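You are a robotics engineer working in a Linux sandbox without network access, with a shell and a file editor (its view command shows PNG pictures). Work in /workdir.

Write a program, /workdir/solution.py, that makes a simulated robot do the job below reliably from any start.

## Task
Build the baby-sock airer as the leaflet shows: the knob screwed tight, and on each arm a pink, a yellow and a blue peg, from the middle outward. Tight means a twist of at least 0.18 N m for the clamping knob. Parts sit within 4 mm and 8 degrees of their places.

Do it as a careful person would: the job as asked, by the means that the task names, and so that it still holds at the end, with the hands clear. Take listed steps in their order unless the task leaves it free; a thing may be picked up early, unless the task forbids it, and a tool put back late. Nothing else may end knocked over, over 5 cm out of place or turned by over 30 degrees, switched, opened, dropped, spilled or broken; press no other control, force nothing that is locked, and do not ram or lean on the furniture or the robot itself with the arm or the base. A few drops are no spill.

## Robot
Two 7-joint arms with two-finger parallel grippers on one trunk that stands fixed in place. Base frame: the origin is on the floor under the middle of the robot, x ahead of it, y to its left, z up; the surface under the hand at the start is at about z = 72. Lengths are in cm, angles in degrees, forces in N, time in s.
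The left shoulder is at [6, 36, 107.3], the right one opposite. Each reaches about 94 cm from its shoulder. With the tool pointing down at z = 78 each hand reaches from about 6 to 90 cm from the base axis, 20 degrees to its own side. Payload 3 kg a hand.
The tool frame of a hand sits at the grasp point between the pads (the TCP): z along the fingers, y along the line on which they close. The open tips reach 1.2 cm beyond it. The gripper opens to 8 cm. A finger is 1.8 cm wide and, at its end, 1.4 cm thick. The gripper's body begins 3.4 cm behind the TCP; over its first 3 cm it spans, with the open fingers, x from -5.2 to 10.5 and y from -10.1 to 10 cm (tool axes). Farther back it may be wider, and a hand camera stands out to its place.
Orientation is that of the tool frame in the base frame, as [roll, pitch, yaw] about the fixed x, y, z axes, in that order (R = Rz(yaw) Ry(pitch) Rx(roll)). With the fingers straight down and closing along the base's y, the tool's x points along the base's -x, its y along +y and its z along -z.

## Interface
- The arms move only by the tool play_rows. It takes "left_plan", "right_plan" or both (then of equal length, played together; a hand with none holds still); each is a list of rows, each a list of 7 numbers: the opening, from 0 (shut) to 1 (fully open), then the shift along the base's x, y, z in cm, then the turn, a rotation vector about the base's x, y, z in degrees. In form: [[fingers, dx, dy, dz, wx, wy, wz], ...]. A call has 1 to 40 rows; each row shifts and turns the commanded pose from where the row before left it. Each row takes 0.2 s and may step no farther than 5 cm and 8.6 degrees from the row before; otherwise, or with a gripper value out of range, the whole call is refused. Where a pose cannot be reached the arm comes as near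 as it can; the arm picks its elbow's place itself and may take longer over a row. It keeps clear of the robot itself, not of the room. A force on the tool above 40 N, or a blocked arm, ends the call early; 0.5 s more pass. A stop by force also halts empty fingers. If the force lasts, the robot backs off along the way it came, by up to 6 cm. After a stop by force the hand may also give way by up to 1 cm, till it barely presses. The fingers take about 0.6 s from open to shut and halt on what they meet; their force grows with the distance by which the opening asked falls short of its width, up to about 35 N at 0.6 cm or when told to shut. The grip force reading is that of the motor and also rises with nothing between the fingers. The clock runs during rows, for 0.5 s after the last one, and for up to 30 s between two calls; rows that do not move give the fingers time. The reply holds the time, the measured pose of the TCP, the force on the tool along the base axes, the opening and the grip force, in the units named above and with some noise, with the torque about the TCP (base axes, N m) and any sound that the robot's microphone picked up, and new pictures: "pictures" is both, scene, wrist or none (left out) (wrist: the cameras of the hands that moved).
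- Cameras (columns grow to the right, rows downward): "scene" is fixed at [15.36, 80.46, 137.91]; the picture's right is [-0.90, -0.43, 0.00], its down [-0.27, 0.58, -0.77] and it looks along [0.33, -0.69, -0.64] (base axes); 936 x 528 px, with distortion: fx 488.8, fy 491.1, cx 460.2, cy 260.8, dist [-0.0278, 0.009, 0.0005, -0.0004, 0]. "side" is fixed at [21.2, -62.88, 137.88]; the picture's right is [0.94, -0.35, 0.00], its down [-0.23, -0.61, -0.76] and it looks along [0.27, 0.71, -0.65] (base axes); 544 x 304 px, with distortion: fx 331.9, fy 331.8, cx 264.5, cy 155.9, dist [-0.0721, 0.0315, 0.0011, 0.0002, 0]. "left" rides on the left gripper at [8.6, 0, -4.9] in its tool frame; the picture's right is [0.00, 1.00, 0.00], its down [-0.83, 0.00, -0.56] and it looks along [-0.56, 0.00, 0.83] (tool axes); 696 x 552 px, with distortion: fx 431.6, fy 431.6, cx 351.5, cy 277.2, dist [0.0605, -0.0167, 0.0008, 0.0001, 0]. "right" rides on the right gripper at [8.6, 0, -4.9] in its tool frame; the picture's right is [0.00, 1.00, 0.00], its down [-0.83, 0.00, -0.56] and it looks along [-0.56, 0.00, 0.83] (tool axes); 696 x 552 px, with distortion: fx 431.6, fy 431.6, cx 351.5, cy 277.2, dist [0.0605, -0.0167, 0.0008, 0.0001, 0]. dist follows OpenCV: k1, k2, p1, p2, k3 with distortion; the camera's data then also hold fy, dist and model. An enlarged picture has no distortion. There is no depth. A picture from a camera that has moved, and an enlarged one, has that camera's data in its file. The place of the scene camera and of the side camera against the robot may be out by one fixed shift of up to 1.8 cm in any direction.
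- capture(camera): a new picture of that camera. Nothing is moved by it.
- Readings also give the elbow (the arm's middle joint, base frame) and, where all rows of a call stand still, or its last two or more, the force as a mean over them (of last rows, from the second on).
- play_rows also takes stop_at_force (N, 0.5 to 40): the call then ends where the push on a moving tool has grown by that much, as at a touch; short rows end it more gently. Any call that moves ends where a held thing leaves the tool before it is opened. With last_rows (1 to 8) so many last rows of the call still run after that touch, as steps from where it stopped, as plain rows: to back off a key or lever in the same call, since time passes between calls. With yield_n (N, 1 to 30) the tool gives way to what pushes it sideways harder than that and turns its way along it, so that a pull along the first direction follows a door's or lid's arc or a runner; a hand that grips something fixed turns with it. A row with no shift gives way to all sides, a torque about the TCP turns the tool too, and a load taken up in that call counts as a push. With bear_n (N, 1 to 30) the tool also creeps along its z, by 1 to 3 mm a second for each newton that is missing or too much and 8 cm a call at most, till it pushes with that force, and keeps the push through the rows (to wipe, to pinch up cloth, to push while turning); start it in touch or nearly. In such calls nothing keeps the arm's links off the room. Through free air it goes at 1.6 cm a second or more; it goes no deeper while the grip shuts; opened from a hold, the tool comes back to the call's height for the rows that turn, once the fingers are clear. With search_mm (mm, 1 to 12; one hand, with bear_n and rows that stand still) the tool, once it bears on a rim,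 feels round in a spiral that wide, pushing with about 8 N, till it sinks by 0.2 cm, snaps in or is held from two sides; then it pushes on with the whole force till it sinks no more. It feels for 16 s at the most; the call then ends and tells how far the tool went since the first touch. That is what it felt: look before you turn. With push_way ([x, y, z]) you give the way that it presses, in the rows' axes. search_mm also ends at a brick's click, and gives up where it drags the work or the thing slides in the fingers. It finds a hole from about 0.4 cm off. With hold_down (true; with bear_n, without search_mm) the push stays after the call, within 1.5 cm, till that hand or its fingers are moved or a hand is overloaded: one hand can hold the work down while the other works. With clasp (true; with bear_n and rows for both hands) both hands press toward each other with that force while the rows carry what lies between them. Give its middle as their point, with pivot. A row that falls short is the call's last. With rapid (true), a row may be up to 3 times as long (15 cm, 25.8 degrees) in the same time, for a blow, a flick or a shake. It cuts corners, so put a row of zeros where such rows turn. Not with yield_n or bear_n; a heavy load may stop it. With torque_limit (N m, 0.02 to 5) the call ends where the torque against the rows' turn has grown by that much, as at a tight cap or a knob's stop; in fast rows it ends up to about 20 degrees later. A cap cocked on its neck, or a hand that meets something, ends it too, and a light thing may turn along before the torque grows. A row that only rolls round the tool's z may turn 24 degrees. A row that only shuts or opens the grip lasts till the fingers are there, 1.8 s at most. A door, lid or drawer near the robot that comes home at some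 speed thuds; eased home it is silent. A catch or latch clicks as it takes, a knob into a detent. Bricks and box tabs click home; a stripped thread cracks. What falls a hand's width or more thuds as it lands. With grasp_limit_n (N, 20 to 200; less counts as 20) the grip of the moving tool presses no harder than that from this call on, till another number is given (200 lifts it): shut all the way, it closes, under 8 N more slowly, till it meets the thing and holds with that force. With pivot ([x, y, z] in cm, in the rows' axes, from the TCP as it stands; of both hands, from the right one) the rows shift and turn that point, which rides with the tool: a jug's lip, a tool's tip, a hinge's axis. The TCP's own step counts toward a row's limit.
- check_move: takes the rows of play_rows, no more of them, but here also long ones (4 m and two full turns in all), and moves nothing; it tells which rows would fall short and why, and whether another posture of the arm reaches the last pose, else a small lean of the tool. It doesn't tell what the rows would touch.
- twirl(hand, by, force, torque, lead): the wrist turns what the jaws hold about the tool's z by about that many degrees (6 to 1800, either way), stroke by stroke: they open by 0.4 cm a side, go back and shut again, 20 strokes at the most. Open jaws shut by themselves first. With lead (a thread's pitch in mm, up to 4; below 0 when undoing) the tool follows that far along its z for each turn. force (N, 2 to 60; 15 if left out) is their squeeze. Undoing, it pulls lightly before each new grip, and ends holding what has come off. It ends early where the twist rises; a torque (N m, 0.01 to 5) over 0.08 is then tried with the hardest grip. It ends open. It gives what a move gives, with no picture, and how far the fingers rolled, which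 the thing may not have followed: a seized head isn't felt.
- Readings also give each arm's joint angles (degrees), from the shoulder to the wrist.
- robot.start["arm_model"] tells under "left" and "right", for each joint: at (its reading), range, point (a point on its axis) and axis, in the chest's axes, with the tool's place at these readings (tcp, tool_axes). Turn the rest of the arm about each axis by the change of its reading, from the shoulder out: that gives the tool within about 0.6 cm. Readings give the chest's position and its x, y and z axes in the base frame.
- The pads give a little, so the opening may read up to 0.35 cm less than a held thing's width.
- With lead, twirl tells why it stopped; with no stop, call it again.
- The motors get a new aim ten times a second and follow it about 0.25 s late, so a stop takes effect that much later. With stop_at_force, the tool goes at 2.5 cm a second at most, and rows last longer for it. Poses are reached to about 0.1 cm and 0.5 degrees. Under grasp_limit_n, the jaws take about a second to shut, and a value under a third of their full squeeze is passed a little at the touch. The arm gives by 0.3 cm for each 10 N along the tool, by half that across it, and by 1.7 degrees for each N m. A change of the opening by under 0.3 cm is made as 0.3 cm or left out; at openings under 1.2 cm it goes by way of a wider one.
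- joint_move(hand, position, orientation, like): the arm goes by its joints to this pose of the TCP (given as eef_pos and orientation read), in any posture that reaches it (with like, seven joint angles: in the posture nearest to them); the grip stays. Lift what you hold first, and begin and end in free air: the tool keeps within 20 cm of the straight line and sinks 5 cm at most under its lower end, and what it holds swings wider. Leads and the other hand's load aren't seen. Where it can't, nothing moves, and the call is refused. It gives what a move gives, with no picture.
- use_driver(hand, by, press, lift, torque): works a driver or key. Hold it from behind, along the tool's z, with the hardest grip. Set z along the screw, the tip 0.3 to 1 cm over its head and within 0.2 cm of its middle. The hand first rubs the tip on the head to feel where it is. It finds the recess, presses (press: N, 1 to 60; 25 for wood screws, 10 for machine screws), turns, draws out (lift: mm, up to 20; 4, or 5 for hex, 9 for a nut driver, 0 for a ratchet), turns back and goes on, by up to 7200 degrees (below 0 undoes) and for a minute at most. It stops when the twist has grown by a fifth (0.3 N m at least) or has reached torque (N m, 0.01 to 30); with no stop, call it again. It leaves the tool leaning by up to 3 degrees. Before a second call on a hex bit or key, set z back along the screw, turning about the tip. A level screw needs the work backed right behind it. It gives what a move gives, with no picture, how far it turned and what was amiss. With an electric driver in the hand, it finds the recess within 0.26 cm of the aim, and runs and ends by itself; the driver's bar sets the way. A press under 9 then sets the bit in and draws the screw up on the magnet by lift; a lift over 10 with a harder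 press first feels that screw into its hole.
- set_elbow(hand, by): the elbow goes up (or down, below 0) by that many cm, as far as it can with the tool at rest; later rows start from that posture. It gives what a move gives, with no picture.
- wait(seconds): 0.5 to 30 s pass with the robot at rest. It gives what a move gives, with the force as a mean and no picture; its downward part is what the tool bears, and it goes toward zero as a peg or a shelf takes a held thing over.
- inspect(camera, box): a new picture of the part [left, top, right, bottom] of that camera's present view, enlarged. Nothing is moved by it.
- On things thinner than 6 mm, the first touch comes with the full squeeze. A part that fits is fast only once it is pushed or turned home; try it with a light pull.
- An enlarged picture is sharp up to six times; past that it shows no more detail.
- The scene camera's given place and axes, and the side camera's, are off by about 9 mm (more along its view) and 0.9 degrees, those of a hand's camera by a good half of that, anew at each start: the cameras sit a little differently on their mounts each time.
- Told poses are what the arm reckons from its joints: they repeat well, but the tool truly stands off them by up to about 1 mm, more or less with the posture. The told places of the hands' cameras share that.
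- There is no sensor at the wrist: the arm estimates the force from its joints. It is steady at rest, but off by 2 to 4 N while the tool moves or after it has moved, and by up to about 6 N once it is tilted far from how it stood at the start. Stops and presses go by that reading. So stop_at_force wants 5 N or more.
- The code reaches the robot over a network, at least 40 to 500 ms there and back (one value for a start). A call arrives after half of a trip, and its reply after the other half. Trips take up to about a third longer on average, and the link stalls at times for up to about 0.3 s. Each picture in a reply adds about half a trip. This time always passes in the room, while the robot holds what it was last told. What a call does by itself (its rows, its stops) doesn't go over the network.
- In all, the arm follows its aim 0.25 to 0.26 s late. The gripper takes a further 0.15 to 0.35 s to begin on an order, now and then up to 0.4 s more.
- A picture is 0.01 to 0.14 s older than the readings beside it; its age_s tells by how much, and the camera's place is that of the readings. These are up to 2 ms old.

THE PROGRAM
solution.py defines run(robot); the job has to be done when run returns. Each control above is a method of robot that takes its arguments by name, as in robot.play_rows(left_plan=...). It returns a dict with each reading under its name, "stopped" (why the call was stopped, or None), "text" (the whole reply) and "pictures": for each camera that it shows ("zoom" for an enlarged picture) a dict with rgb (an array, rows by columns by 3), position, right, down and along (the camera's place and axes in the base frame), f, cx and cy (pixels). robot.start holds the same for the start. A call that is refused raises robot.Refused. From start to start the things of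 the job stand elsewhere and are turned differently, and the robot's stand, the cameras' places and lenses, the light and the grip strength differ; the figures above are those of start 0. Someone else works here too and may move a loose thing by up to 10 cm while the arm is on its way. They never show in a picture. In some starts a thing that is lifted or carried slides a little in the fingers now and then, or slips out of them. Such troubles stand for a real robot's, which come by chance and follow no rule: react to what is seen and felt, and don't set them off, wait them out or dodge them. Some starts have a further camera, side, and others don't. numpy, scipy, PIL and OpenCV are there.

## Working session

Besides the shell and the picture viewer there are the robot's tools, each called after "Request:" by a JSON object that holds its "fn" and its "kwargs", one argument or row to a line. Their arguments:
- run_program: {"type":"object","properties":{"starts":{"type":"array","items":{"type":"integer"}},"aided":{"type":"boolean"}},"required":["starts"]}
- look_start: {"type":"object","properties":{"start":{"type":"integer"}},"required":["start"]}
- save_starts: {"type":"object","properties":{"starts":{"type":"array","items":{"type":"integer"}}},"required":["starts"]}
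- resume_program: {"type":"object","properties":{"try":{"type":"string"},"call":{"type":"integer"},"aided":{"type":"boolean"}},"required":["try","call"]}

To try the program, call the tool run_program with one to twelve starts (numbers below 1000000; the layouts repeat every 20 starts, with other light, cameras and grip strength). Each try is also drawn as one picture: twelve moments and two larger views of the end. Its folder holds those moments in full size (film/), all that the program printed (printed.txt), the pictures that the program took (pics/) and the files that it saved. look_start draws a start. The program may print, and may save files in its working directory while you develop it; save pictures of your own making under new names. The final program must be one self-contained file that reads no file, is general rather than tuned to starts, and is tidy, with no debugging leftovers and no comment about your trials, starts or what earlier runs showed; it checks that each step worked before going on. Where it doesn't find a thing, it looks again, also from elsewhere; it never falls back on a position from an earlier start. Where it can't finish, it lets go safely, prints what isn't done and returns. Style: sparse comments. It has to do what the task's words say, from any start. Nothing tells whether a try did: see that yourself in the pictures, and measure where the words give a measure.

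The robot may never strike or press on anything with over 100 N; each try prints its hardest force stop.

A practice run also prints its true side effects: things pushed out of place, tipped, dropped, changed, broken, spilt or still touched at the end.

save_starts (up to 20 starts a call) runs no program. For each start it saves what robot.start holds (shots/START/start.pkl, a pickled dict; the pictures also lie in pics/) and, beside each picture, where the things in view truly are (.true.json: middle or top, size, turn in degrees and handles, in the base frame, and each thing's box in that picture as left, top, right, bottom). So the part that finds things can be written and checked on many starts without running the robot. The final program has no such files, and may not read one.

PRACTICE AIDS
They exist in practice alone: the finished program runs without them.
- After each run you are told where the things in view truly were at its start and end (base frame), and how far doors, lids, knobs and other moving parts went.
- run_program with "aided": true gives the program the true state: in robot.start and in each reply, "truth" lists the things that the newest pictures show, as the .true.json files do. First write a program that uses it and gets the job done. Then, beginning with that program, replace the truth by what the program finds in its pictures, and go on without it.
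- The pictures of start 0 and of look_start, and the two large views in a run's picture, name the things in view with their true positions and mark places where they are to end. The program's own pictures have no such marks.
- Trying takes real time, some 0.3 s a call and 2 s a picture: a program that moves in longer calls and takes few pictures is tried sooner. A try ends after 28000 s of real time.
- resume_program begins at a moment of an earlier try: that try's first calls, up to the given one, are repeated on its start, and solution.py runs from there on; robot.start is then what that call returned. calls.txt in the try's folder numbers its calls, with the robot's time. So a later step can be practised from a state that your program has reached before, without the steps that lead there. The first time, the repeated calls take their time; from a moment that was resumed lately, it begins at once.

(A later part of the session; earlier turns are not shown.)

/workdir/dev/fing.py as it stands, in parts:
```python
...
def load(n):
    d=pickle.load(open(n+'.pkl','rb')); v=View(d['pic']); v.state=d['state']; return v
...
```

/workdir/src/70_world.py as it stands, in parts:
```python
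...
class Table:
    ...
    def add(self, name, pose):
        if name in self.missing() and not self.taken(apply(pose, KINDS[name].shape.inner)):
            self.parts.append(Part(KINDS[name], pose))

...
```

```bash
cd /workdir; cat src/80_build.py
```

```text
# ---------------------------------------------------------------- building

class Joint:
    """How a part goes onto its support.

    seats: its possible final poses on the support. marks: heights over the seat
    at which it enters something, the first being where it first may touch.
    tip: the point of the part that has to be aimed.
    """

    def __init__(self, support, seats, marks, tip=(0, 0, 0), sight=0.8):
        self.support, self.seats, self.marks = support, seats, marks
        self.tip, self.sight = np.array(tip, float), sight
        self.seat, self.short, self.part = seats[0], 0.0, None

    def goal(self, height=0.0):
        return self.support.pose @ self.seat @ shift(z=height)


SMALL_LEANS, ALL_LEANS = (0, 12, 22), (0, 12, 22, 32, 40, 47, 54, 65)
Option = namedtuple("Option", "cost hand part grasp width joint seat short", defaults=[0.0])


def turned(pose, count):
    return [pose @ turn(z=a) for a in np.arange(count) * 360 / count]


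def level(pose):
    return shift(*pose[:3, 3]) @ turn(z=yaw_of(pose))


class Builder:
    def __init__(self, robot):
        self.hands = self.left, self.right = Hand(robot, "left"), Hand(robot, "right")
        self.left.other, self.right.other = self.right, self.left
        self.table = Table()

    # -- moving about

    def move_both(self, goals):
        routes = [hand.route(goal) for hand, goal in zip(self.hands, goals)]
        count = max(map(len, routes)) + 1
        for first in range(0, count, 40):
            plans = {}
            for hand, route in zip(self.hands, routes):
                plans.update(hand.plan((route + [route[-1]] * count)[first:min(first + 40, count)]))
            if self.left.call("play_rows", **plans)["stopped"]:
                raise Setback("a hand was stopped on its way")

    def room_for(self, hand, pose, opening, without=(), touching=()):
        """The least spare room of the fingers and of the hand's body at this pose."""
        finger = FINGER_POINTS + EY * opening / 2
        fingers = apply(pose, np.vstack([finger, finger * [1, -1, 1]]))
        return min(self.table.clearance(fingers, [*without, *touching]),
                   self.table.clearance(hand.body(pose), without) - 0.4)

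    def headroom(self, hand, pose, without=()):
        """The least spare room of the hand's body as it comes down to this pose."""
        points = (hand.body(pose) + np.arange(1, 19)[:, None, None] * EZ).reshape(-1, 3)
        low = points[:, 2] <= max(self.table.height + 21, points[:, 2].min())
        return self.table.clearance(points[low], without)

    def is_free(self, hand, poses, margin):
        held = [hand.holds] if hand.holds else []
        for pose in poses:
            if self.room_for(hand, pose, max(hand.width, hand.opening), held) < margin:
                return False
            for part in held:
                if self.table.clearance(apply(pose @ part.local, part.shape.points[::3]), held) < margin:
                    return False
        return True

    def way_to(self, hand, goal, start):
        """Up, across and down, no higher than the things between demand."""
        base, free = min(start[2, 3], goal[2, 3]), []
        for z in np.arange(base, max(base, self.table.height + 42) + 1, 2.0):
            over_start, over_goal = (shift(z=max(0, z - pose[2, 3])) @ pose for pose in (start, goal))
            up = rows_between(start, over_start) if z > start[2, 3] + 0.01 else []
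            down = rows_between(over_goal, goal, pace=3.0) if z > goal[2, 3] + 0.01 else []
            across = hand.route(over_goal, over_start)
            between = [nudge(a, gap(a, b) / 2) for a, b in zip([over_start] + across, across)]
            if self.is_free(hand, between + across[:-1], 1.8):
                free.append(up + across + down)
                if len(free) == 3 or hand.arm.reaches(across):
                    return free[0 if len(free) == 3 else -1]
        return free[0] if free else up + across + down

    def go(self, hand, goal, last=()):
        """Travel to the goal, and on through the poses last."""
        self.make_way(hand, goal)
        first = []
        for _ in range(2):
            way = [*first, *self.way_to(hand, goal, first[-1] if first else hand.aim), *last]
            before = way[-2] if len(way) > 1 else hand.aim
            way.insert(-1, nudge(before, gap(before, way[-1]) * 0.8))
            stopped = hand.follow(way)
            self.check_hold(hand)
            miss = gap(hand.pose, way[-1])
            if norm(miss[:3]) < 0.6 and norm(miss[3:]) < 2.5:
                return
            first = rows_between(hand.aim, hand.eased(self.table.height + 34))
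            if stopped:
                hand.follow(first)
                break
        raise Setback(f"the {hand.name} hand did not get there ({stopped or 'out of reach'})")

    def intrusion(self, pose):
        """How far the hand reaches toward the leaflet, which leans back behind the foot."""
        x, _, z = (apply(pose, BODY_POINTS[::7]) - (self.front, 0, self.table.height)).T
        return np.max((x - 0.57 * z)[z < 29], initial=0)

    def park(self, hand, aside=50):
        goal = shift(40, aside * hand.side, self.table.height + 36) @ DOWN
        hand.follow(self.way_to(hand, goal, hand.aim))
        if norm(gap(hand.pose, goal)[:3]) > 3:
            hand.follow(rows_between(hand.aim, hand.eased(goal[2, 3])))
            hand.follow(self.way_to(hand, goal, hand.aim))

    def make_way(self, hand, goal):
        other = hand.other
        if (goal[1, 3] - other.pose[1, 3]) * hand.side < 40:
            aside = np.clip(goal[1, 3] * other.side + 48, 50, 66)
            if other.pose[1, 3] * other.side < aside - 3:
                self.park(other, aside)

    def check_hold(self, hand):
        part = hand.holds
        if part and abs(hand.width - part.width) > 0.6:
            part.attach(None)
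            part.lost, hand.holds = True, None
            log("DROP", part.name, part.middle)  #DEV
            raise Setback(f"the {part.name} left the fingers")

    # -- looking

    def calibrate(self, hand, views, parts):
        """Find how the camera sits on the hand, from its fingers and from parts seen in all views."""
        mount, table = hand.mount, self.table
        pairs = [(view, marks, ()) for view in views for marks in FINGER_MARKS]
        pairs += [(view, p.shape, table.screens(view, p.shape, p.pose, [p])) for view in views for p in parts]
        first = 7 + 7 * len(views)
        poses = [level(p.pose) for p in parts]
        for pose, part in zip(poses, parts):
            pose[2, 3] = table.height + part.kind.height

        def placed(x):
            return [shift(z=x[6]) @ nudge(pose, step) for pose, step in zip(poses, x[first:].reshape(-1, 6))]

        def locate(x):
            seat, errors = nudge(mount, x[:6]), x[7:first].reshape(-1, 7)
            local = [inv(CAMERA @ seat) @ shift(y=side * (view.width / 2 + error[6]))
                     for view, error in zip(views, errors) for side in (1, -1)]
            cameras = [inv(nudge(view.told @ seat, error)) for view, error in zip(views, errors)]
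            return local + [camera @ pose for camera in cameras for pose in placed(x)]

        sigma = [0.5, 0.5, 0.7, 0.4, 0.4, 0.4, 0.1] + ([0.04] * 6 + [0.01]) * len(views)
        sigma += [0.4, 0.4, 0.03, 0.1, 0.1, 1] * len(parts)
        x, _, hits = solve(pairs, locate, sigma, 0.8 if parts else 0.5)
        hand.mount = nudge(mount, x[:6])
        for view in views:
            view.pose = view.told @ hand.mount
        for part, pose in zip(parts, placed(x)):
            part.pose = pose
        log("calibrate", hand.name, gap(np.eye(4), hand.mount), x[6:7], np.array([h.mean() if len(h) else 0 for h in hits]))  #DEV
        return table.height + x[6]

    def find_fingers(self, hand, view):
        """A first guess at the camera's seat, from where the fingers show."""
        field = edge_directions(view, 3.0)
        steps = np.arange(-1.2, 1.21, 0.08)
        offsets = np.float32(list(itertools.product(steps, steps, np.arange(-2.1, 2.11, 0.15))))
        scores = np.zeros(len(offsets))
        for marks, side in zip(FINGER_MARKS, (1, -1)):
            local = inv(CAMERA) @ shift(y=side * view.width / 2)
            points = np.float32(apply(local, marks.points[::3]))
            along = view.pixels(points + 0.01 * marks.along[::3] @ local[:3, :3].T) - view.pixels(points)
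            ny, nx = unit(along).T * [[-1], [1]]
            values = cv2.remap(field, np.float32(view.pixels(points - offsets[:, None])), None, cv2.INTER_NEAREST)
            scores += values.reshape(len(offsets), -1) @ np.c_[nx * nx - ny * ny, 2 * nx * ny].ravel()
        hand.mount = shift(*offsets[scores.argmax()])
        self.calibrate(hand, [view], [])

    def survey(self):
        table = self.table
        views = {hand: [] for hand in self.hands}
        self.move_both([hand.viewpoint(np.array([48, y, table.height]), 53, lean=29)
                        for hand, y in zip(self.hands, (30, -20))])
        for hand in self.hands:
            view = hand.look()
            hand.wood = wood_tone(view)[0]
            self.find_fingers(hand, view)
            views[hand].append(view)
        table.take_stock(views[self.left] + views[self.right], 0.72)
        marks = {self.left: table.named("dish") + table.named("hub"), self.right: table.named("arm")}
        for yaw, opening in ((65, 3.0), (-50, 7.0)):
            self.left.opening = self.right.opening = opening
            self.move_both([hand.viewpoint(np.mean([p.middle for p in marks[hand]], axis=0), distance, yaw, 10)
                            for hand, distance in zip(self.hands, (41, 34))])
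            for hand in self.hands:
                views[hand].append(hand.look())
        table.height = np.mean([self.calibrate(hand, views[hand], marks[hand] + table.named("foot"))
                                for hand in self.hands])
        table.take_stock(views[self.left] + views[self.right], 0.62)
        table.find_mast(views[self.left], np.mean([p.middle for p in marks[self.left]], axis=0))
        table.find_rack(views[self.right])
        for p in table.parts: log("part", p.name, p.middle, round(yaw_of(p.pose), 1), round(tilt_of(p.pose), 1))  #DEV
        if table.missing() or table.rack is None:
            raise Setback("not found: " + ", ".join(table.missing() or ["rack"]))

    def lookouts(self, target, distance, leans, hands):
        """Reachable poses from which a hand sees the target, the easiest first."""
        found = []
        for hand in hands:
            poses = [hand.viewpoint(target, distance, yaw, lean) for yaw in range(-180, 180, 30) for lean in leans]
            joints, costs = hand.arm.inverse(poses)
            for pose, wrist, cost in zip(poses, joints[:, 6], costs):
                if np.isfinite(cost) and min(self.room_for(hand, pose, 8), self.headroom(hand, pose)) > 2 and not self.intrusion(pose):
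                    eye, around = (pose @ CAMERA)[:3, 3], target + square(2, 2)
                    hidden = np.any([shape.hides(apply(inv(where), around), apply(inv(where), eye))
                                     for shape, where in self.table.solids()], axis=0).mean()
                    cost += 4 * hidden + abs(wrist - hand.joints[6]) / 150 + hand.crossing(pose)
                    found.append((cost, hand, pose))
        return [entry[1:] for entry in sorted(found, key=lambda entry: entry[0])]

    def look_from(self, hand, pose, points=None):
        hand.opening = 8.0
        self.go(hand, pose)
        return hand.look(points)

    def look_around(self, hand, target, size):
        """Close pictures of the target from two sides."""
        views, frame = [], target + size * np.vstack([np.eye(3), -np.eye(3)])
        for _ in range(2):
            for _, pose in self.lookouts(target, 26, (0,), [hand]) + self.lookouts(target, 38, (0, 10), [hand]):
                if all(view.pose[:3, 2] @ (pose @ CAMERA)[:3, 2] < 0.8 for view in views):
                    views.append(self.look_from(hand, pose, frame))
                    break
        return views

    def find(self, part):
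        """Look for a part that is not where it should be, ever farther from there."""
        table = self.table
        log("find", part.name, part.middle)  #DEV
        hands = [hand for hand in self.hands if not hand.holds]
        for step in ((0, 0), (0, 16), (0, -16), (-10, 0), (12, 0), (0, 36), (0, -36)):
            target = np.r_[part.middle[:2] + step, table.height + 3]
            for hand, pose in self.lookouts(target, 38, (29, 20), hands)[:1]:
                above = self.look_from(hand, pose)
                for everywhere in (False, True)[:1 + (part.shape in (MAST, ARM))]:
                    guesses = sweep([above], part.shape, table.suspects(above, part, everywhere), square(0),
                                    keep=8, colour=part.kind.colour)
                    guesses = [g for g in guesses if not table.explained(above, apply(g, part.shape.probes), part)]
                    if not guesses:
                        continue
                    spot = apply(guesses[0], part.shape.middle)
                    size = norm(part.shape.high - part.shape.low) / 2 + 4
                    views = [above] + self.look_around(hand, spot, size)
                    pose = table.identify(views, part, [g for g in guesses if norm(apply(g, part.shape.middle) - spot) < size])
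                    if pose is not None:
                        part.attach(None)
                        part.pose, part.lost = pose, False
                        log("FOUND", part.name, part.middle, "tilt", round(tilt_of(pose)), "yaw", round(yaw_of(pose)))  #DEV
                        return
        raise Setback(f"the {part.name} cannot be found")

    # -- taking and placing

    def effort(self, hand, poses):
        """How awkward it is for the hand to come down to each pose, and its wrist angle there."""
        flat = poses.reshape(-1, 4, 4)
        joints, awkward = hand.arm.inverse(np.r_[flat, shift(z=7) @ flat])
        cost = awkward.reshape(2, -1).max(0)
        cost += [tilt_of(pose @ DOWN) / 20 + hand.crossing(pose) + self.intrusion(pose) for pose in flat]
        return cost.reshape(poses.shape[:-2]), joints[:len(flat), 6].reshape(poses.shape[:-2])

    def options(self, parts, joints, leans):
        """Ways to take one of the parts to one of the joints, the easiest first."""
        kind, found = parts[0].kind, []
        grasps, widths, costs = map(np.array, zip(*kind.grasps({*leans, *(-lean for lean in leans)})))
        places = [(joint, seat) for joint in joints for seat in joint.seats]
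        starts = np.array([part.pose @ grasps for part in parts])
        ends = np.array([joint.support.pose @ seat @ grasps for joint, seat in places])
        for hand in self.hands:
            (picks, wrists), (puts, end_wrists) = self.effort(hand, starts), self.effort(hand, ends)
< truncated lines 286-306 >
....4, 0.9, 1.6), options, (0, 0.12, 0.25)):
            hand, part = option.hand, option.part
            start = shift(z=back) @ part.pose @ option.grasp
            grasp = inv(part.pose) @ start
            end = shift(z=short) @ option.joint.support.pose @ option.seat @ grasp
            if fits(hand, start, option.width + 1.3, part, True) and fits(hand, end, option.width + 0.8, part, False):
                return option._replace(grasp=grasp, short=short, cost=option.cost + 3 * short)
        return None

    def choose(self, parts, joints):
        """The next move, such that the parts and joints that remain pair off well too."""
        for leans in (SMALL_LEANS, ALL_LEANS):
            options = self.options(parts, joints, leans)
            pairs = [[self.with_room([o for o in options if o.part is part and o.joint is joint])
                      for joint in joints] for part in parts]
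            rows, columns = linear_sum_assignment([[o.cost if o else 1e3 for o in row] for row in pairs])
            if all(pairs[r][c] for r, c in zip(rows, columns)):
                break
        best = min(filter(None, (pairs[r][c] for r, c in zip(rows, columns))), key=lambda o: o.cost, default=None)
        if not best:
            raise Setback(f"no hand can take the {parts[0].name} to its place")
        best.joint.seat, best.joint.short = best.seat, best.short
        log("choose", best.part.name, best.hand.name, round(best.cost, 2), "lean", round(tilt_of(best.part.pose @ best.grasp @ DOWN)), round(tilt_of(best.grasp @ DOWN)), "yaw", round(yaw_of(best.grasp)), "short", best.short)  #DEV
        return best

    def take(self, hand, part, grasp, width):
        table = self.table
        hand.opening = min(8.0, width + 1.3)
        hover = shift(z=7 if part.shape in (DISH, MAST) else 4)
        hanging = part.shape is PEG and tilt_of(part.pose) < 10
        part.tried.append(part.pose @ grasp)
        for _ in range(3):
            self.go(hand, hover @ part.pose @ grasp)
            corners = np.maximum(part.shape.corners * 2, [-9, -9, 0]) if hanging else part.shape.corners
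            view = hand.look(apply(part.pose, corners))
            sigma = (0.3, 0.3, 0.15, 0.05, 0.05, 0.01) if hanging else (0.3, 0.3, 0.15, 0.7, 0.7, 1)
            result = table.refit(view, part, sigma, square(1.4, 0.2))
            if result.share < 0.6:
                part.lost = True
                raise Setback(f"the {part.name} is not where it was")
            moved = norm(apply(result.pose, part.shape.middle) - part.middle)
            part.pose = result.pose
            if moved < 0.6:
                break
        goal = part.pose @ grasp
        near = shift(z=hover[2, 3] - 2) @ goal
        stopped = hand.follow(rows_between(hand.aim, near, pace=0.5) + rows_between(near, goal, pace=0.5), stop_at_force=8)
        miss = gap(hand.pose, goal)
        log("  grasp miss", miss)  #DEV
        if norm(miss[:3]) > 0.35:
            hand.follow(rows_between(hand.aim, hover @ goal, pace=2))
            raise Setback(f"the fingers did not get round the {part.name} ({stopped})")
        hand.grip(0)
        if abs(hand.width + 0.1 - width) > 0.35:
            hand.grip(width + 1.3)
            hand.follow(rows_between(hand.aim, hover @ goal, pace=2))
            part.lost = True
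            raise Setback(f"the fingers missed the {part.name}")
        part.attach(hand)
        part.local = shift(y=-apply(part.local, part.kind.sites[0][0])[1]) @ part.local
        hand.holds, part.width = part, hand.width
        draw = 7.5 if hanging else 3.0 if part.shape is MAST else 2.4
        hand.follow([shift(z=z) @ hand.aim for z in (0.3, *np.arange(1.0, draw + 1, 1.3))])
        self.check_hold(hand)

    def check_grasp(self, hand, view):
        """Measure how the held part sits in the fingers; it may have slid between the pads."""
        part, axes = hand.holds, hand.pose[:3, :3]
        swung = [nudge(part.pose, np.r_[0, 0, 0, angle * axes[:, 1]], apply(hand.pose, 0.5 * EZ))
                 for angle in range(-30, 31, 3)]
        slid = square(1.5, 0.15)[:, [0, 2, 1]] @ axes.T
        held = self.table.refit(view, part, (0.12, 0.12, 0.15, 1.5, 1.5, 1.5), slid, swung, part.kind.sites[0][0])
        if held.share > part.kind.match:
            part.pose = held.pose
        return held.share > part.kind.match

    def check_support(self, view, joint):
        support, seat = joint.support, joint.seat[:3, 3]
        swung = [nudge(support.pose, np.r_[0, 0, 0, 0, 0, angle], apply(support.pose, seat)) for angle in (-3, 3)]
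        base = self.table.refit(view, support, (0.2, 0.2, 0.12, 1, 1, 1.5), square(1, 0.2, (0, -0.2, 0.2)), swung, seat)
        if base.share > support.kind.match:
            support.pose = base.pose
        return base.share > support.kind.match

    def sight(self, hand, joint):
        """Bring the held part to its joint, and measure it and its support in one picture."""
        part = hand.holds
        for pose in self.vantages(hand, joint)[:3]:
            self.go(hand, shift(z=1.5) @ pose, [pose])
            target = apply(joint.goal(joint.marks[0]), joint.tip)
            view = hand.look(np.vstack([apply(part.pose, part.shape.corners), target + square(2.5, 2.5)]))
            held = self.check_grasp(hand, view)
            if self.check_support(view, joint) and held:
                return
        if not held:
            raise Setback(f"the {part.name} has moved in the fingers")
        raise Setback(f"the {joint.support.name} is not where it was")

    def aim_at(self, hand, joint, height):
        """The pose to ask of the tool for the part to be this high over its seat."""
        return nudge(hand.aim, gap(hand.pose, joint.goal(height) @ inv(hand.holds.local)))

    def tip_error(self, hand, joint):
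        return apply(inv(joint.goal()) @ hand.holds.pose, joint.tip) - joint.tip

    def lower(self, hand, joint, end, force=5):
        """Lower the part along the joint's axis, slowly where it enters something."""
        height = self.tip_error(hand, joint)[2]
        poses = []
        while height > end:
            slow = [mark + 0.25 for mark in (*joint.marks, 0) if height > mark - 0.25]
            height = max(end, height - 0.5, min(height - 0.15, max(slow, default=height)))
            poses.append(self.aim_at(hand, joint, height))
        hand.follow(poses or [hand.aim], stop_at_force=force)
        self.check_hold(hand)
        log("  lower", self.tip_error(hand, joint), hand.force)  #DEV
        return self.tip_error(hand, joint)[2]

    def vantages(self, hand, joint):
        """Poses near the joint from which the camera sees it past the held part, the best first."""
        part, support, table = hand.holds, joint.support, self.table
        over = joint.goal(joint.marks[0] + joint.sight) @ inv(part.local)
        side = unit(over[:3, 1] * (1, 1, 0))
        near = norm((support.shape.points - joint.seat[:3, 3])[:, :2], axis=1) < 3.5
        view, ranked = View(hand.robot.start["pictures"][hand.name]), []
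        for x, y, z in itertools.product((0, 3, 6.3, 9), (0, 4.5, -4.5), (0, 3)):
            offset = x * np.cross(side, EZ) + y * side + z * EZ
            pose = shift(*offset) @ over
            if not offset.any() or (self.is_free(hand, [pose], 0.7) and not self.intrusion(pose)):
                view.pose = pose @ CAMERA @ hand.mount
                screens = [(part.shape, pose @ part.local), *hand.fingers(pose),
                           *table.screens(view, support.shape, support.pose, [part, support])]
                seen = near[Trace(view, support.shape, inv(view.pose) @ support.pose, screens).index].sum()
                ranked.append((norm(offset) - min(seen, 70) / 3, pose))
        ranked.sort(key=lambda entry: entry[0])
        poses = [pose for _, pose in ranked]
        return list(itertools.compress(poses, np.isfinite(hand.arm.inverse(poses)[1]))) or [over]

    def line_up(self, hand, joint):
        for height in (0.55, 0.42, 0.3):
            error = self.tip_error(hand, joint)
            way = rows_between(hand.aim, self.aim_at(hand, joint, error[2]), pace=3) if norm(error[:2]) > 1 else []
            goal = self.aim_at(hand, joint, joint.marks[0] + height)
            hand.follow(way + rows_between(way[-1] if way else hand.aim, goal, pace=1.5))
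            self.check_hold(hand)
            log("  line up", self.tip_error(hand, joint))  #DEV
            if norm(self.tip_error(hand, joint)[:2]) < 0.07:
                break

    def insert(self, hand, joint):
        """Lower the held part until it is seated, or until its support guides it the rest of the way."""
        part = hand.holds
        rest = THREAD if part.shape is KNOB else joint.short
        end = rest + (0.05 if part.shape is PEG else -0.15)
        for _ in range(3):
            self.sight(hand, joint)
            self.line_up(hand, joint)
            for force in (5, 7):
                height = self.lower(hand, joint, end, force)
                if height < rest + 0.25 or (part.shape is PEG and height < 1.5):
                    return
            hand.follow(rows_between(hand.aim, self.aim_at(hand, joint, joint.marks[0] + joint.sight), pace=1.0))
            self.check_hold(hand)
        raise Setback(f"the {part.name} does not go in")

    def let_go(self, hand, joint):
        part = hand.holds
        part.attach(joint.support)
        joint.part, hand.holds = part, None
        hand.grip(part.width + 0.95)

    def standoff(self, hand, joint):
        """How high the part stands over its seat in a new picture; None if it is not there."""
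        part, top = joint.part, min(joint.marks[0], 4.7)
        part.local = joint.seat
        view = hand.look(np.vstack([apply(part.pose, part.shape.corners), joint.goal()[:3, 3] + square(3, 3)]))
        sigma, radius = (0.15, 0.15, 0.1, 3, 3, 3), 0.6
        if part.shape is PEG and self.check_support(view, joint):
            sigma, radius = (0.08, 0.08, 0.3, 2, 2, 1), 0.2
        sagging = [part.pose @ turn(y=a) for a in (2, 4, 6, -2) if part.shape is ARM]
        result = self.table.refit(view, part, sigma, square(radius, 0.2, np.arange(0, top, 0.2)), sagging, np.zeros(3))
        offset = gap(np.eye(4), inv(joint.goal()) @ result.pose)
        log("  seated", offset, round(result.share, 2))  #DEV
        if result.share < 0.55:
            return None
        part.pose = result.pose
        return offset[2]

    def release(self, hand, joint):
        self.let_go(hand, joint)
        part, low = joint.part, hand.aim
        rise = 7 if part.shape in (DISH, MAST, HUB) else 4
        for attempt in range(4):
            hand.follow([shift(z=z) @ hand.aim for z in (0.6, 2, rise - 0.5, rise)])
            height = self.standoff(hand, joint)
            if height is None:
                part.attach(None)
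                part.lost, joint.part = True, None
                raise Setback(f"the {part.name} is not in its place")
            if height < 0.35:
                part.seated = True
                return
            log("JIGGLE", attempt)  #DEV
            hand.follow(rows_between(hand.aim, low, pace=0.5), stop_at_force=6)
            hand.grip(0)
            circle = [shift(r * np.cos(a), r * np.sin(a), -0.15) @ hand.aim for r, a in zip(np.linspace(0.1, 0.5, 24), np.arange(24) * 0.8)]
            hand.follow(circle + [hand.aim])
            hand.grip(part.width + 0.95)
        raise Setback(f"the {part.name} does not settle")

    def screw(self, hand, joint):
        """Turn the knob down its stud until it clamps the arms."""
        self.let_go(hand, joint)
        part = joint.part
        (point, _, depth, _), axis = part.kind.sites[0], joint.goal(THREAD)
        upright = axis @ shift(*point) @ turn(z=yaw_of(inv(axis) @ hand.pose @ DOWN)) @ DOWN @ shift(z=-depth)
        hand.follow(rows_between(hand.aim, upright) + [upright])
        for _ in range(4):
            reply = hand.call("twirl", hand=hand.name, by=1300, force=30, torque=TIGHT, lead=PITCH)
            hand.aim, hand.opening = hand.pose, hand.width
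            height = self.standoff(hand, joint)
            if "torque asked" in (reply["stopped"] or "") and height is not None and height < 0.3:
                part.seated = True
                break
        hand.follow([shift(z=z) @ hand.aim for z in (0.6, 2, 4)])
        if not part.seated:
            raise Setback("the knob does not tighten")

    def mount(self, name, joints):
        log("=====", name)  #DEV
        for attempt in range(6):
            try:
                for part in self.table.parts:
                    if part.lost:
                        self.find(part)
                parts = [p for p in self.table.named(name) if not p.seated]
                _, hand, part, grasp, width, joint, _, _ = self.choose(parts, [j for j in joints if not j.part])
                self.busy = hand
                self.make_way(hand, joint.goal())
                self.take(hand, part, grasp, width)
                self.insert(hand, joint)
                (self.screw if part.shape is KNOB else self.release)(hand, joint)
                return part
            except Setback as why:
                log("SETBACK", why)  #DEV
                if attempt == 5 or self.busy.holds or "cannot be found" in str(why) or "no hand" in str(why) or "does not" in str(why):
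                    raise

    def build(self):
        self.busy = self.left
        self.survey()
        foot = self.table.named("foot")[0]
        self.front = foot.middle[0] + 15
        self.mount("dish", [Joint(foot, turned(shift(z=FOOT_TOP), 8), [SOCKET_TOP - FOOT_TOP], sight=9)])
        foot.seated = True
        socket = Joint(foot, turned(shift(z=SOCKET_FLOOR), 4), [SOCKET_TOP - SOCKET_FLOOR])
        mast = self.mount("mast", [socket])
        spigot = Joint(mast, turned(shift(z=COLLAR_TOP), 4), [STUD_TOP - COLLAR_TOP, SPIGOT_TOP - COLLAR_TOP], sight=3)
        hub = self.mount("hub", [spigot])
        mortises = [Joint(hub, [seat @ shift(x=MORTISE)], [2.0], (0, 0, -2), sight=1.5)
                    for seat in turned(shift(z=HUB_TOP), 4)]
        arms = [self.mount("arm", mortises) for _ in mortises]
        clamp = COLLAR_TOP + HUB_TOP + ARM_TOP
        self.mount("knob", [Joint(mast, turned(shift(z=clamp), 6), [STUD_TOP - clamp], sight=3)])
        for joint in (socket, spigot, *mortises):
            joint.part.local = joint.seat @ turn(z=yaw_of(inv(joint.seat) @ joint.part.local))
        for colour, x in SLOTS.items():
            slots = [Joint(arm, turned(shift(x, 0, ARM_TOP), 2), [5.8, 1.12], (0, 0, -5.8)) for arm in arms]
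            for _ in slots:
                self.mount(f"{colour} peg", slots)
        for hand in self.hands:
            self.park(hand)


def run(robot):
    builder = Builder(robot)
    try:
        builder.build()
    except Setback as why:
        print("Not finished:", why)
        log("Not finished:", why)  #DEV
    dev_end(builder)  #DEV
```

```bash
cd /workdir; sed -n 280,312p src/80_build.py; cat dev/lib.py dev/ed.py dev/make.sh; cat dev/replay.py dev/sum.py; ls dev; ls runs | head -80; ls shots
```

```text
        grasps, widths, costs = map(np.array, zip(*kind.grasps({*leans, *(-lean for lean in leans)})))
        places = [(joint, seat) for joint in joints for seat in joint.seats]
        starts = np.array([part.pose @ grasps for part in parts])
        ends = np.array([joint.support.pose @ seat @ grasps for joint, seat in places])
        for hand in self.hands:
            (picks, wrists), (puts, end_wrists) = self.effort(hand, starts), self.effort(hand, ends)
            for (p, part), (g, grasp) in itertools.product(enumerate(parts), enumerate(grasps)):
                cost = costs[g] + picks[p, g] + abs(wrists[p, g] - hand.joints[6]) / 200
                cost += 1.5 * (hand is not self.busy)
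                cost += sum(3 * (norm(gap(starts[p, g], tried)[3:]) < 15) for tried in part.tried)
                totals = cost + puts[:, g] + np.abs(end_wrists[:, g] - wrists[p, g]) / 200
                found += [Option(total, hand, part, grasp, widths[g], *place) for total, place in zip(totals, places)
                          if np.isfinite(total) and tilt_of(starts[p, g] @ DOWN) < 55]
        return sorted(found, key=lambda option: option.cost)

    def with_room(self, options):
        """The first option that leaves room for the hand, if need be by letting go short of the seat."""
        rooms = {}

        def fits(hand, pose, opening, part, taking):
            key = hand, pose.tobytes()
            if key not in rooms:
                rooms[key] = (self.room_for(hand, pose, min(8, opening), [part] * (not taking), [part]) > 0.12
                              and self.headroom(hand, pose, [part]) > 1.1)
            return rooms[key]

        for short, option, back in itertools.product((0, 0.4, 0.9, 1.6), options, (0, 0.12, 0.25)):
            hand, part = option.hand, option.part
            start = shift(z=back) @ part.pose @ option.grasp
            grasp = inv(part.pose) @ start
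            end = shift(z=short) @ option.joint.support.pose @ option.seat @ grasp
            if fits(hand, start, option.width + 1.3, part, True) and fits(hand, end, option.width + 0.8, part, False):
                return option._replace(grasp=grasp, short=short, cost=option.cost + 3 * short)
import glob, pickle, sys, time
for f in sorted(glob.glob('/workdir/src/*.py')): exec(compile(open(f).read(), f, 'exec'))
np.set_printoptions(precision=3,suppress=True,linewidth=200)
def draw(view, items, screens=(), k=1):
    im = cv2.resize(view.rgb, None, fx=k, fy=k, interpolation=cv2.INTER_CUBIC)
    for shape, pose in items:
        local = inv(view.pose)@pose
        t = Trace(view, shape, local, [s for s in screens if s[1] is not pose]); t.measure(0.08); h=t.hits(local)
        for uv,ok in zip(t.uv,h): cv2.circle(im, tuple(np.round(((uv+.5)*k-.5)*16).astype(int)), 20, (0,0,255) if ok else (255,0,0), -1, cv2.LINE_AA, 4)
    return im
def sheet(ims, cols, w=620, out='/tmp/m.png'):
    h=int(w*ims[0].shape[0]/ims[0].shape[1]); ims=[cv2.resize(i,(w,h),interpolation=cv2.INTER_AREA) for i in ims]
    while len(ims)%cols: ims.append(ims[0]*0)
    cv2.imwrite(out,np.vstack([np.hstack(ims[i:i+cols]) for i in range(0,len(ims),cols)])[:,:,::-1])
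DEV['on']=False
import json, re
def loadall(f):
    out=[]
    with open(f,'rb') as h:
        while True:
            try: out.append(pickle.load(h))
            except EOFError: return out
class FakeHand: pass
def run_views(run):
    vs={}
    for d in loadall(f'/workdir/runs/{run}/views.pkl'):
        vs[d['n']]=d
    return vs
def get_view(run,n,mount=None):
    d=run_views(run)[n]
    fs=sorted((g for g in glob.glob(f'/workdir/runs/{run}/pics/*.png')), key=lambda g:int(g.split('/')[-1].split('_')[0]))
    ns=list(run_views(run)); f=fs[-len(ns):][ns.index(n)]
    pic=dict(d['pic']); pic['rgb']=cv2.imread(f)[:,:,::-1]
    v=View(pic,d['mount'] if mount is None else mount); v.n=n; v.width=d['width']; v.age=pic.get('age_s')
    v.hand=FakeHand(); v.hand.name=d['hand']; v.hand.wood=d['wood'] if d['wood'] is not None else wood_tone(v)[0]
    v.tool=v.told@inv(CAMERA); v.fingers=[(FINGER, v.tool @ turn(z=a) @ shift(y=v.width / 2)) for a in (0, 180)]
    return v
def show_fits(run, ns, cols=2, w=700):
    fits=loadall(f'/workdir/runs/{run}/fits.pkl'); ims=[]
    for n in ns:
        v=get_view(run,n); im=v.rgb.copy()
        for f in fits:
            if f['n']==n:
                v.pose=f['cam']; keep=v.rgb; v.blurred(0.7)
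                local=inv(v.pose)@f['pose']; t=Trace(v,globals()[f['shape']],local,[(globals()[s],p) for s,p in f['screens']]); t.measure(0.08); h=t.hits(local)
                for uv,ok in zip(t.uv,h): cv2.circle(im, tuple(np.round(uv*16).astype(int)), 20, (0,0,255) if ok else (255,0,0), -1, cv2.LINE_AA, 4)
        cv2.putText(im,str(n),(8,28),0,0.9,(0,0,0),2); ims.append(im)
    sheet(ims,cols,w)
def truth(i):
    seen={}
    for f in glob.glob(f'/workdir/shots/{i%20}/pics/*.true.json'):
        for t in json.load(open(f))['things']: seen[(t['name'],tuple(t['centre']))]=t
    out=[]
    for t in seen.values():
        x,y,z=t['centre']; n=t['name']; r=turn(z=t['yaw'])
        if 'foot' in n: out.append((FOOT,shift(x,y,72)@r))
        if 'dish' in n: out.append((DISH,shift(x,y,72.5)@r))
        if 'mast' in n: out.append((MAST,shift(x,y,72.5)@r))
        if 'hub' in n: out.append((HUB,shift(x,y,72.5)@r))
        if ' arm' in n: out.append((ARM,shift(x,y,74.9)@r@shift(-5.6)))
        if 'peg' in n: out.append((PEG,shift(x,y,78.7)@r))
    return out

def sub(f,a,b):
    f='/workdir/src/'+f; s=open(f).read(); assert s.count(a)==1,(f,a,s.count(a)); open(f,'w').write(s.replace(a,b))
def between(f,a,b,new):
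    f='/workdir/src/'+f; s=open(f).read(); i=s.index(a); j=s.index(b,i) if b else len(s); open(f,'w').write(s[:i]+new+s[j:])
#!/bin/bash
cd /workdir
if [ "$1" = final ]; then cat src/*.py | grep -v '#DEV' > solution.py; else cat src/*.py $1 > solution.py; fi
python3 -c "import ast;ast.parse(open('/workdir/solution.py').read())" && wc -l solution.py
exec(open('/workdir/dev/lib.py').read())
verbose='-v' in sys.argv
for r in [a for a in sys.argv[1:] if a!='-v']:
    st=int(r.split('start')[1])
    class R: start=pickle.load(open(f'/workdir/shots/{st%20}/start.pkl','rb'))
    b=Builder(R); cnt={'left':0,'right':0}; t0=time.time()
    def look(self,points=None):
        if r.startswith('005'):
            d=pickle.load(open(f'runs/{r}/s{cnt[self.name]}{self.name[0]}.pkl','rb')); self.read(d['state']); view=View(d['pic'],self.mount)
        else:
            n=[n for n,d in run_views(r).items() if d['hand']==self.name][cnt[self.name]]; view=get_view(r,n,self.mount); self.width=view.width
        cnt[self.name]+=1; self.pose=view.told@inv(CAMERA)
        view.hand, view.width, view.fingers = self, self.width, self.fingers(); return view
    Hand.look=look; b.move_both=lambda g:0
    log=lambda *a: print(*a) if verbose or 'mast' in str(a[:3]) or 'rack' in str(a[:3]) else 0
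    try: b.survey()
    except Setback as e: print(e)
    out=[]
    for s,p in truth(st):
        c=[q for q in b.table.parts if q.shape is s]
        if not c: out.append(shape_name(s)+' none'); continue
        q=min(c,key=lambda q:norm(q.middle-apply(p,s.middle))); e=norm(q.middle-apply(p,s.middle))
        dy=wrap(yaw_of(q.pose)-yaw_of(p),q.kind.period or 180) if s is not DISH else 0
        if e>0.35 or abs(dy)>1.5: out.append(f'{shape_name(s)} {e:.2f} {dy:.1f}')
    print('==',r,round(time.time()-t0,1),'s',round(b.table.height,2),out)
import sys,glob,re
import numpy as np
for d in sorted(glob.glob(f'/workdir/runs/{sys.argv[1]}_start*'),key=lambda d:int(d.split('start')[1])):
    L=open(d+'/log.txt').read().splitlines(); print('##',d.split('/')[-1],L[-1][:12],'jiggles',sum('JIGGLE 0' in l for l in L),'+',sum('JIGGLE' in l and 'JIGGLE 0' not in l for l in L),'neck',sum(bool(re.search(r'lower \[.* 1\.[0-4]\d? *\] \[',l)) for l in L))
    for l in L:
        m=re.search(r'fit \d+ (.*) share ([\d.]+) of \d+ moved \[(.*?)\]',l)
        show=any(k in l for k in ('SETBACK','DROP','FOUND','] find','NOTE')) or ('twirl' in l and '-t' in sys.argv) or re.search(r'stopped in.*(limit|blocked|left the|leav)',l)
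        if m and 'detect' not in l and 'rack' not in l and 'identify' not in l and '-f' in sys.argv:
            v=np.array(m[3].split(),float); show=show or float(m[2])<0.62 or np.linalg.norm(v[:3])>1.3 or np.linalg.norm(v[3:])>6
        if show: print('  ',re.sub(r' +',' ',l)[:200])
ba.py
base.py
dry.py
dryall.sh
ed.py
fing.py
fing2.py
fits.py
lib.py
lines.npy
make.sh
mont.py
mounts.pkl
replay.py
rough.py
sf.py
sum.py
x_lean.py
002_start0
003_start0
004_start0
005_start0
005_start18
005_start39
005_start4
006_start0
006_start18
006_start2
006_start39
007_start0
007_start18
007_start2
007_start4
008_start0
008_start18
008_start2
008_start4
009_start0
009_start18
009_start2
010_start0
011_start1
011_start10
011_start11
011_start13
011_start14
011_start19
011_start3
011_start5
011_start6
011_start7
011_start8
011_start9
0
1
10
11
12
13
14
15
16
17
18
19
2
3
4
5
6
7
8
9
```

```bash
cd /workdir; cat dev/dry.py dev/dryall.sh dev/sf.py dev/fits.py; python3 - <<'E'
import json,glob
for s in (5,7):
    for f in sorted(glob.glob(f'shots/{s}/pics/*.true.json')):
        d=json.load(open(f))
        print(f)
        for t in (d if isinstance(d,list) else d.get('things',d)):
            if 'tray' in str(t) or 'mast' in str(t): print('  ',t)
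E
```

```text
exec(open('/workdir/dev/lib.py').read())
def world(st):
    class R: start=pickle.load(open(f'/workdir/shots/{st%20}/start.pkl','rb'))
    b=Builder(R); t=b.table; T=truth(st)
    for n in ('foot','dish','mast','hub'):
        t.parts+=[Part(KINDS[n],p) for s,p in T if s is KINDS[n].shape]
    arms=[p for s,p in T if s is ARM]; pegs=np.array([p[:3,3] for s,p in T if s is PEG]); yaw=yaw_of(arms[0])
    loc=apply(turn(z=-yaw),pegs); al=apply(turn(z=-yaw),np.array([p[:3,3] for p in arms]))
    best=min(((sum(min(abs(y-c-s) for s in range(-10,11,4)) for y in loc[:,1])+sum(min(abs(y-c-s) for s in (-9,-3,3,9)) for y in al[:,1]),c) for c in loc[:,1].max()-np.arange(-10,11,4)))[1]
    rack=turn(z=yaw)@shift((loc[:,0].min()+loc[:,0].max())/2,best,72); t.rack=rack
    for y in (-9,-3,3,9): t.parts.append(Part(KINDS['arm'],turn(z=yaw)@shift(al[0,0],best+y,74.9)))
    for i,s in enumerate(RACK_SLOTS): t.parts.append(Part(KINDS[list(SLOTS)[i%3]+' peg'],rack@shift(*s,RACK_TOP)@turn(z=90)))
    d,m,h=[t.named(n)[0].middle for n in ('dish','mast','hub')]
    t.parts.append(Part(KINDS['knob'],shift(*(t.named('mast')[0].pose@shift(0,18.4))[:2,3],72.5)))
    for h in b.hands: h.wood=np.zeros(3)
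    b.busy=b.left; b.front=t.named('foot')[0].middle[0]+15
    return b
if __name__=='__main__':
  for st in map(int,sys.argv[1:]):
    b=world(st); out=[]
    log=lambda *a: out.append(f'{a[1][:1]}{a[2][0].upper()}{a[3]:.0f}'+(f's{a[-1]}' if a[-1] else '')) if a[0]=='choose' else 0
    b.survey=lambda:0
    def take(h,p,g,w):
        h.aim=h.pose=p.pose@g; h.joints=h.arm.inverse(h.pose)[0][0]; p.attach(h); h.holds=p; h.width=w; h.opening=0
    def insert(h,j):
        h.pose=h.aim=j.goal(3)@inv(h.holds.local); h.joints=h.arm.inverse(h.pose)[0][0]
    def release(h,j):
        p=h.holds; p.attach(j.support); p.local=j.seat; p.seated=True; h.holds=None; j.part=p
    T0=time.time(); b.take=take; b.insert=insert; b.release=b.screw=release; b.make_way=b.park=b.inspect=lambda *a:0
    try: b.build()
    except Setback as e: out.append(str(e))
    print(st,round(time.time()-T0),' '.join(out),flush=True)
def plan_view(b,extra=(),out='/tmp/m.png'):
    im=np.full((620,1100,3),255,np.uint8); f=lambda p:(int(550-p[1]*7),int(640-p[0]*7))
    for s,p in b.table.solids():
        for q in apply(p,s.points): cv2.circle(im,f(q),1,(0,0,0) if q[2]<84 else (255,0,0),-1)
    for pts in extra:
        for q in pts: cv2.circle(im,f(q),1,(0,0,255),-1)
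    cv2.imwrite(out,im)
cd /workdir; (python3 dev/dry.py 0 1 2 3 4 5 6 7 8 9 > /tmp/a.txt 2>&1 & python3 dev/dry.py 10 11 12 13 14 15 16 17 18 19 > /tmp/b.txt 2>&1; wait); cat /tmp/a.txt /tmp/b.txt
exec(open('/workdir/dev/lib.py').read())
def draw_fits(run,n):
    v=get_view(run,n); im=v.rgb.copy()
    for f in loadall(f'/workdir/runs/{run}/fits.pkl'):
        if f['n']==n and '-raw' not in sys.argv:
            v.pose=f['cam']; local=inv(v.pose)@f['pose']; t=Trace(v,globals()[f['shape']],local,[(globals()[s],p) for s,p in f['screens']]); t.measure(0.08); h=t.hits(local)
            for uv,ok in zip(t.uv,h): cv2.circle(im, tuple(np.round(uv*16).astype(int)), 22, (0,0,255) if ok else (255,0,0), -1, cv2.LINE_AA, 4)
    cv2.putText(im,f'{run.split("start")[1]}:{n}',(8,32),0,1,(0,0,0),2); return im
if __name__=='__main__':
  ims=[]
  for a in sys.argv[1:]:
    if 'start' in a: run=a
    elif a!='-raw': ims.append(draw_fits(run,int(a)))
  sheet(ims,1 if len(ims)==1 else 2 if len(ims) in (2,4) else 3,640 if len(ims) in (1,2,4) else 500)
exec(open('/workdir/dev/lib.py').read())
import functools
run_views=functools.lru_cache(None)(run_views)
def all_fits(pat,shape):
    for d in sorted(glob.glob(f'/workdir/runs/{pat}')):
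        run=d.split('/')[-1]
        for f in loadall(d+'/fits.pkl'):
            if f['shape']==shape and ' ' not in f['name'].replace(' peg',''):
                vd=run_views(run)[f['n']]; f['tool']=f['cam']@inv(vd['mount'])@inv(CAMERA); f['width']=vd['width']
                f['scr']=[(globals()[s],p) for s,p in f['screens'][2:]]; f['run']=run
                yield f
shots/5/pics/000_left.true.json
   {'name': 'square mast', 'centre': [37.4, 35.2, 80.8], 'size': [2.6, 2.6, 16.7], 'yaw': -93.0, 'tilt': 0, 'foot_top_z': [72.5, 89.2]}
shots/5/pics/000_right.true.json
   {'name': 'square mast', 'centre': [37.4, 35.2, 80.8], 'size': [2.6, 2.6, 16.7], 'yaw': -93.0, 'tilt': 0, 'foot_top_z': [72.5, 89.2]}
shots/5/pics/000_scene.true.json
   {'name': 'square mast', 'centre': [37.4, 35.2, 80.8], 'size': [2.6, 2.6, 16.7], 'yaw': -93.0, 'tilt': 0, 'foot_top_z': [72.5, 89.2], 'box': [438, 284, 457, 356]}
shots/5/pics/000_side.true.json
   {'name': 'square mast', 'centre': [37.4, 35.2, 80.8], 'size': [2.6, 2.6, 16.7], 'yaw': -93.0, 'tilt': 0, 'foot_top_z': [72.5, 89.2], 'box': [177, 88, 189, 132]}
shots/7/pics/000_left.true.json
   {'name': 'square mast', 'centre': [38.0, 31.8, 80.8], 'size': [2.6, 2.6, 16.7], 'yaw': -91.0, 'tilt': 0, 'foot_top_z': [72.5, 89.2]}
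shots/7/pics/000_right.true.json
   {'name': 'square mast', 'centre': [38.0, 31.8, 80.8], 'size': [2.6, 2.6, 16.7], 'yaw': -91.0, 'tilt': 0, 'foot_top_z': [72.5, 89.2]}
shots/7/pics/000_scene.true.json
   {'name': 'square mast', 'centre': [38.0, 31.8, 80.8], 'size': [2.6, 2.6, 16.7], 'yaw': -91.0, 'tilt': 0, 'foot_top_z': [72.5, 89.2], 'box': [443, 298, 464, 372]}
shots/7/pics/000_side.true.json
   {'name': 'square mast', 'centre': [38.0, 31.8, 80.8], 'size': [2.6, 2.6, 16.7], 'yaw': -91.0, 'tilt': 0, 'foot_top_z': [72.5, 89.2], 'box': [337, 152, 355, 201]}
```

```bash
cd /workdir; python3 dev/sf.py 011_start5 2 5 8 011_start7 2 5 8 -raw; python3 - <<'E'
import json,glob
names=set()
for s in range(20):
    seen={}
    for f in glob.glob(f'shots/{s}/pics/*.true.json'):
        d=json.load(open(f))
        for t in d['things']:
            seen[t['name']]=t; names.add(t['name'])
    print(s,[ (n.split()[-1],t['centre'][:2],t['yaw'],t['size'] if 'tray' in n else '') for n,t in seen.items() if any(k in n for k in('tray','mast','hub','dish','knob','foot'))])
print(names)
E
```

```text
0 [('foot', [46.9, 9.1], -20.0, ''), ('dish', [46.3, 44.0], -88.0, ''), ('mast', [32.8, 31.6], -88.0, ''), ('hub', [33.9, 49.4], 83.0, '')]
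1 [('foot', [49.7, 7.2], 63.0, ''), ('dish', [52.5, 42.9], -91.0, ''), ('mast', [38.4, 31.1], -91.0, ''), ('hub', [38.7, 45.6], 112.0, '')]
2 [('foot', [45.8, -2.9], 129.0, ''), ('dish', [46.3, 36.5], -84.0, ''), ('mast', [33.7, 23.1], -84.0, ''), ('hub', [32.3, 35.5], -84.0, '')]
3 [('foot', [50.2, 8.2], 162.0, ''), ('dish', [51.4, 44.0], -89.0, ''), ('mast', [37.8, 31.7], -89.0, ''), ('hub', [36.2, 47.0], 104.0, '')]
4 [('foot', [59.2, 5.7], -177.0, ''), ('dish', [63.0, 35.0], -90.0, ''), ('mast', [49.1, 23.0], -90.0, ''), ('hub', [49.5, 30.5], 53.0, '')]
5 [('foot', [49.2, 8.3], 83.0, ''), ('dish', [51.9, 46.4], -93.0, ''), ('mast', [37.4, 35.2], -93.0, ''), ('hub', [38.9, 52.7], 166.0, '')]
6 [('foot', [52.5, -0.6], -157.0, ''), ('dish', [56.9, 43.7], -90.0, ''), ('mast', [43.0, 31.7], -90.0, ''), ('hub', [43.3, 42.8], 81.0, '')]
7 [('foot', [47.7, 11.4], 52.0, ''), ('dish', [52.1, 43.5], -91.0, ''), ('mast', [38.0, 31.8], -91.0, ''), ('hub', [37.3, 39.2], -129.0, '')]
8 [('foot', [40.8, 6.8], -45.0, ''), ('dish', [46.4, 38.9], -87.0, ''), ('mast', [33.1, 26.2], -87.0, ''), ('hub', [32.4, 41.0], 43.0, '')]
9 [('foot', [46.6, 7.8], -38.0, ''), ('dish', [46.8, 42.1], -92.0, ''), ('mast', [32.6, 30.5], -92.0, ''), ('hub', [32.2, 46.5], -42.0, '')]
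10 [('foot', [48.5, 2.8], -43.0, ''), ('dish', [50.3, 35.7], -86.0, ''), ('mast', [37.3, 22.8], -86.0, ''), ('hub', [36.9, 33.2], 105.0, '')]
11 [('foot', [51.8, 6.5], 58.0, ''), ('dish', [50.9, 45.5], -87.0, ''), ('mast', [37.6, 32.7], -87.0, ''), ('hub', [36.9, 45.2], -87.0, '')]
12 [('foot', [52.0, 13.2], -154.0, ''), ('dish', [52.0, 44.4], -90.0, ''), ('mast', [38.1, 32.5], -90.0, ''), ('hub', [37.0, 48.1], -125.0, '')]
13 [('foot', [42.8, 19.8], 44.0, ''), ('dish', [47.1, 56.2], -94.0, ''), ('mast', [32.4, 45.1], -94.0, ''), ('hub', [32.1, 51.5], 76.0, '')]
14 [('foot', [48.6, 4.9], 158.0, ''), ('dish', [50.9, 46.3], -86.0, ''), ('mast', [37.8, 33.4], -86.0, ''), ('hub', [37.9, 39.7], 4.0, '')]
15 [('foot', [51.9, 12.5], 104.0, ''), ('dish', [56.3, 44.8], -86.0, ''), ('mast', [43.3, 31.9], -86.0, ''), ('hub', [42.3, 44.4], -86.0, '')]
16 [('foot', [49.0, 14.6], 116.0, ''), ('dish', [52.2, 46.2], -91.0, ''), ('mast', [38.1, 34.4], -91.0, ''), ('hub', [37.9, 42.9], -4.0, '')]
17 [('foot', [48.8, 6.8], 67.0, ''), ('dish', [53.0, 45.0], -90.0, ''), ('mast', [39.1, 33.0], -90.0, ''), ('hub', [37.7, 49.5], -66.0, '')]
18 [('foot', [55.4, 25.8], -34.0, ''), ('dish', [57.0, 55.1], -92.0, ''), ('mast', [42.8, 43.5], -92.0, ''), ('hub', [42.8, 59.3], -3.0, '')]
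19 [('foot', [41.2, -2.9], 26.0, ''), ('dish', [46.9, 34.7], -90.0, ''), ('mast', [33.0, 22.8], -90.0, ''), ('hub', [31.7, 37.0], 66.0, '')]
{'square mast', 'yellow hanging peg', 'drip dish', 'airer arm', 'square hub', 'weighted airer foot', 'pink hanging peg', 'blue hanging peg'}
```

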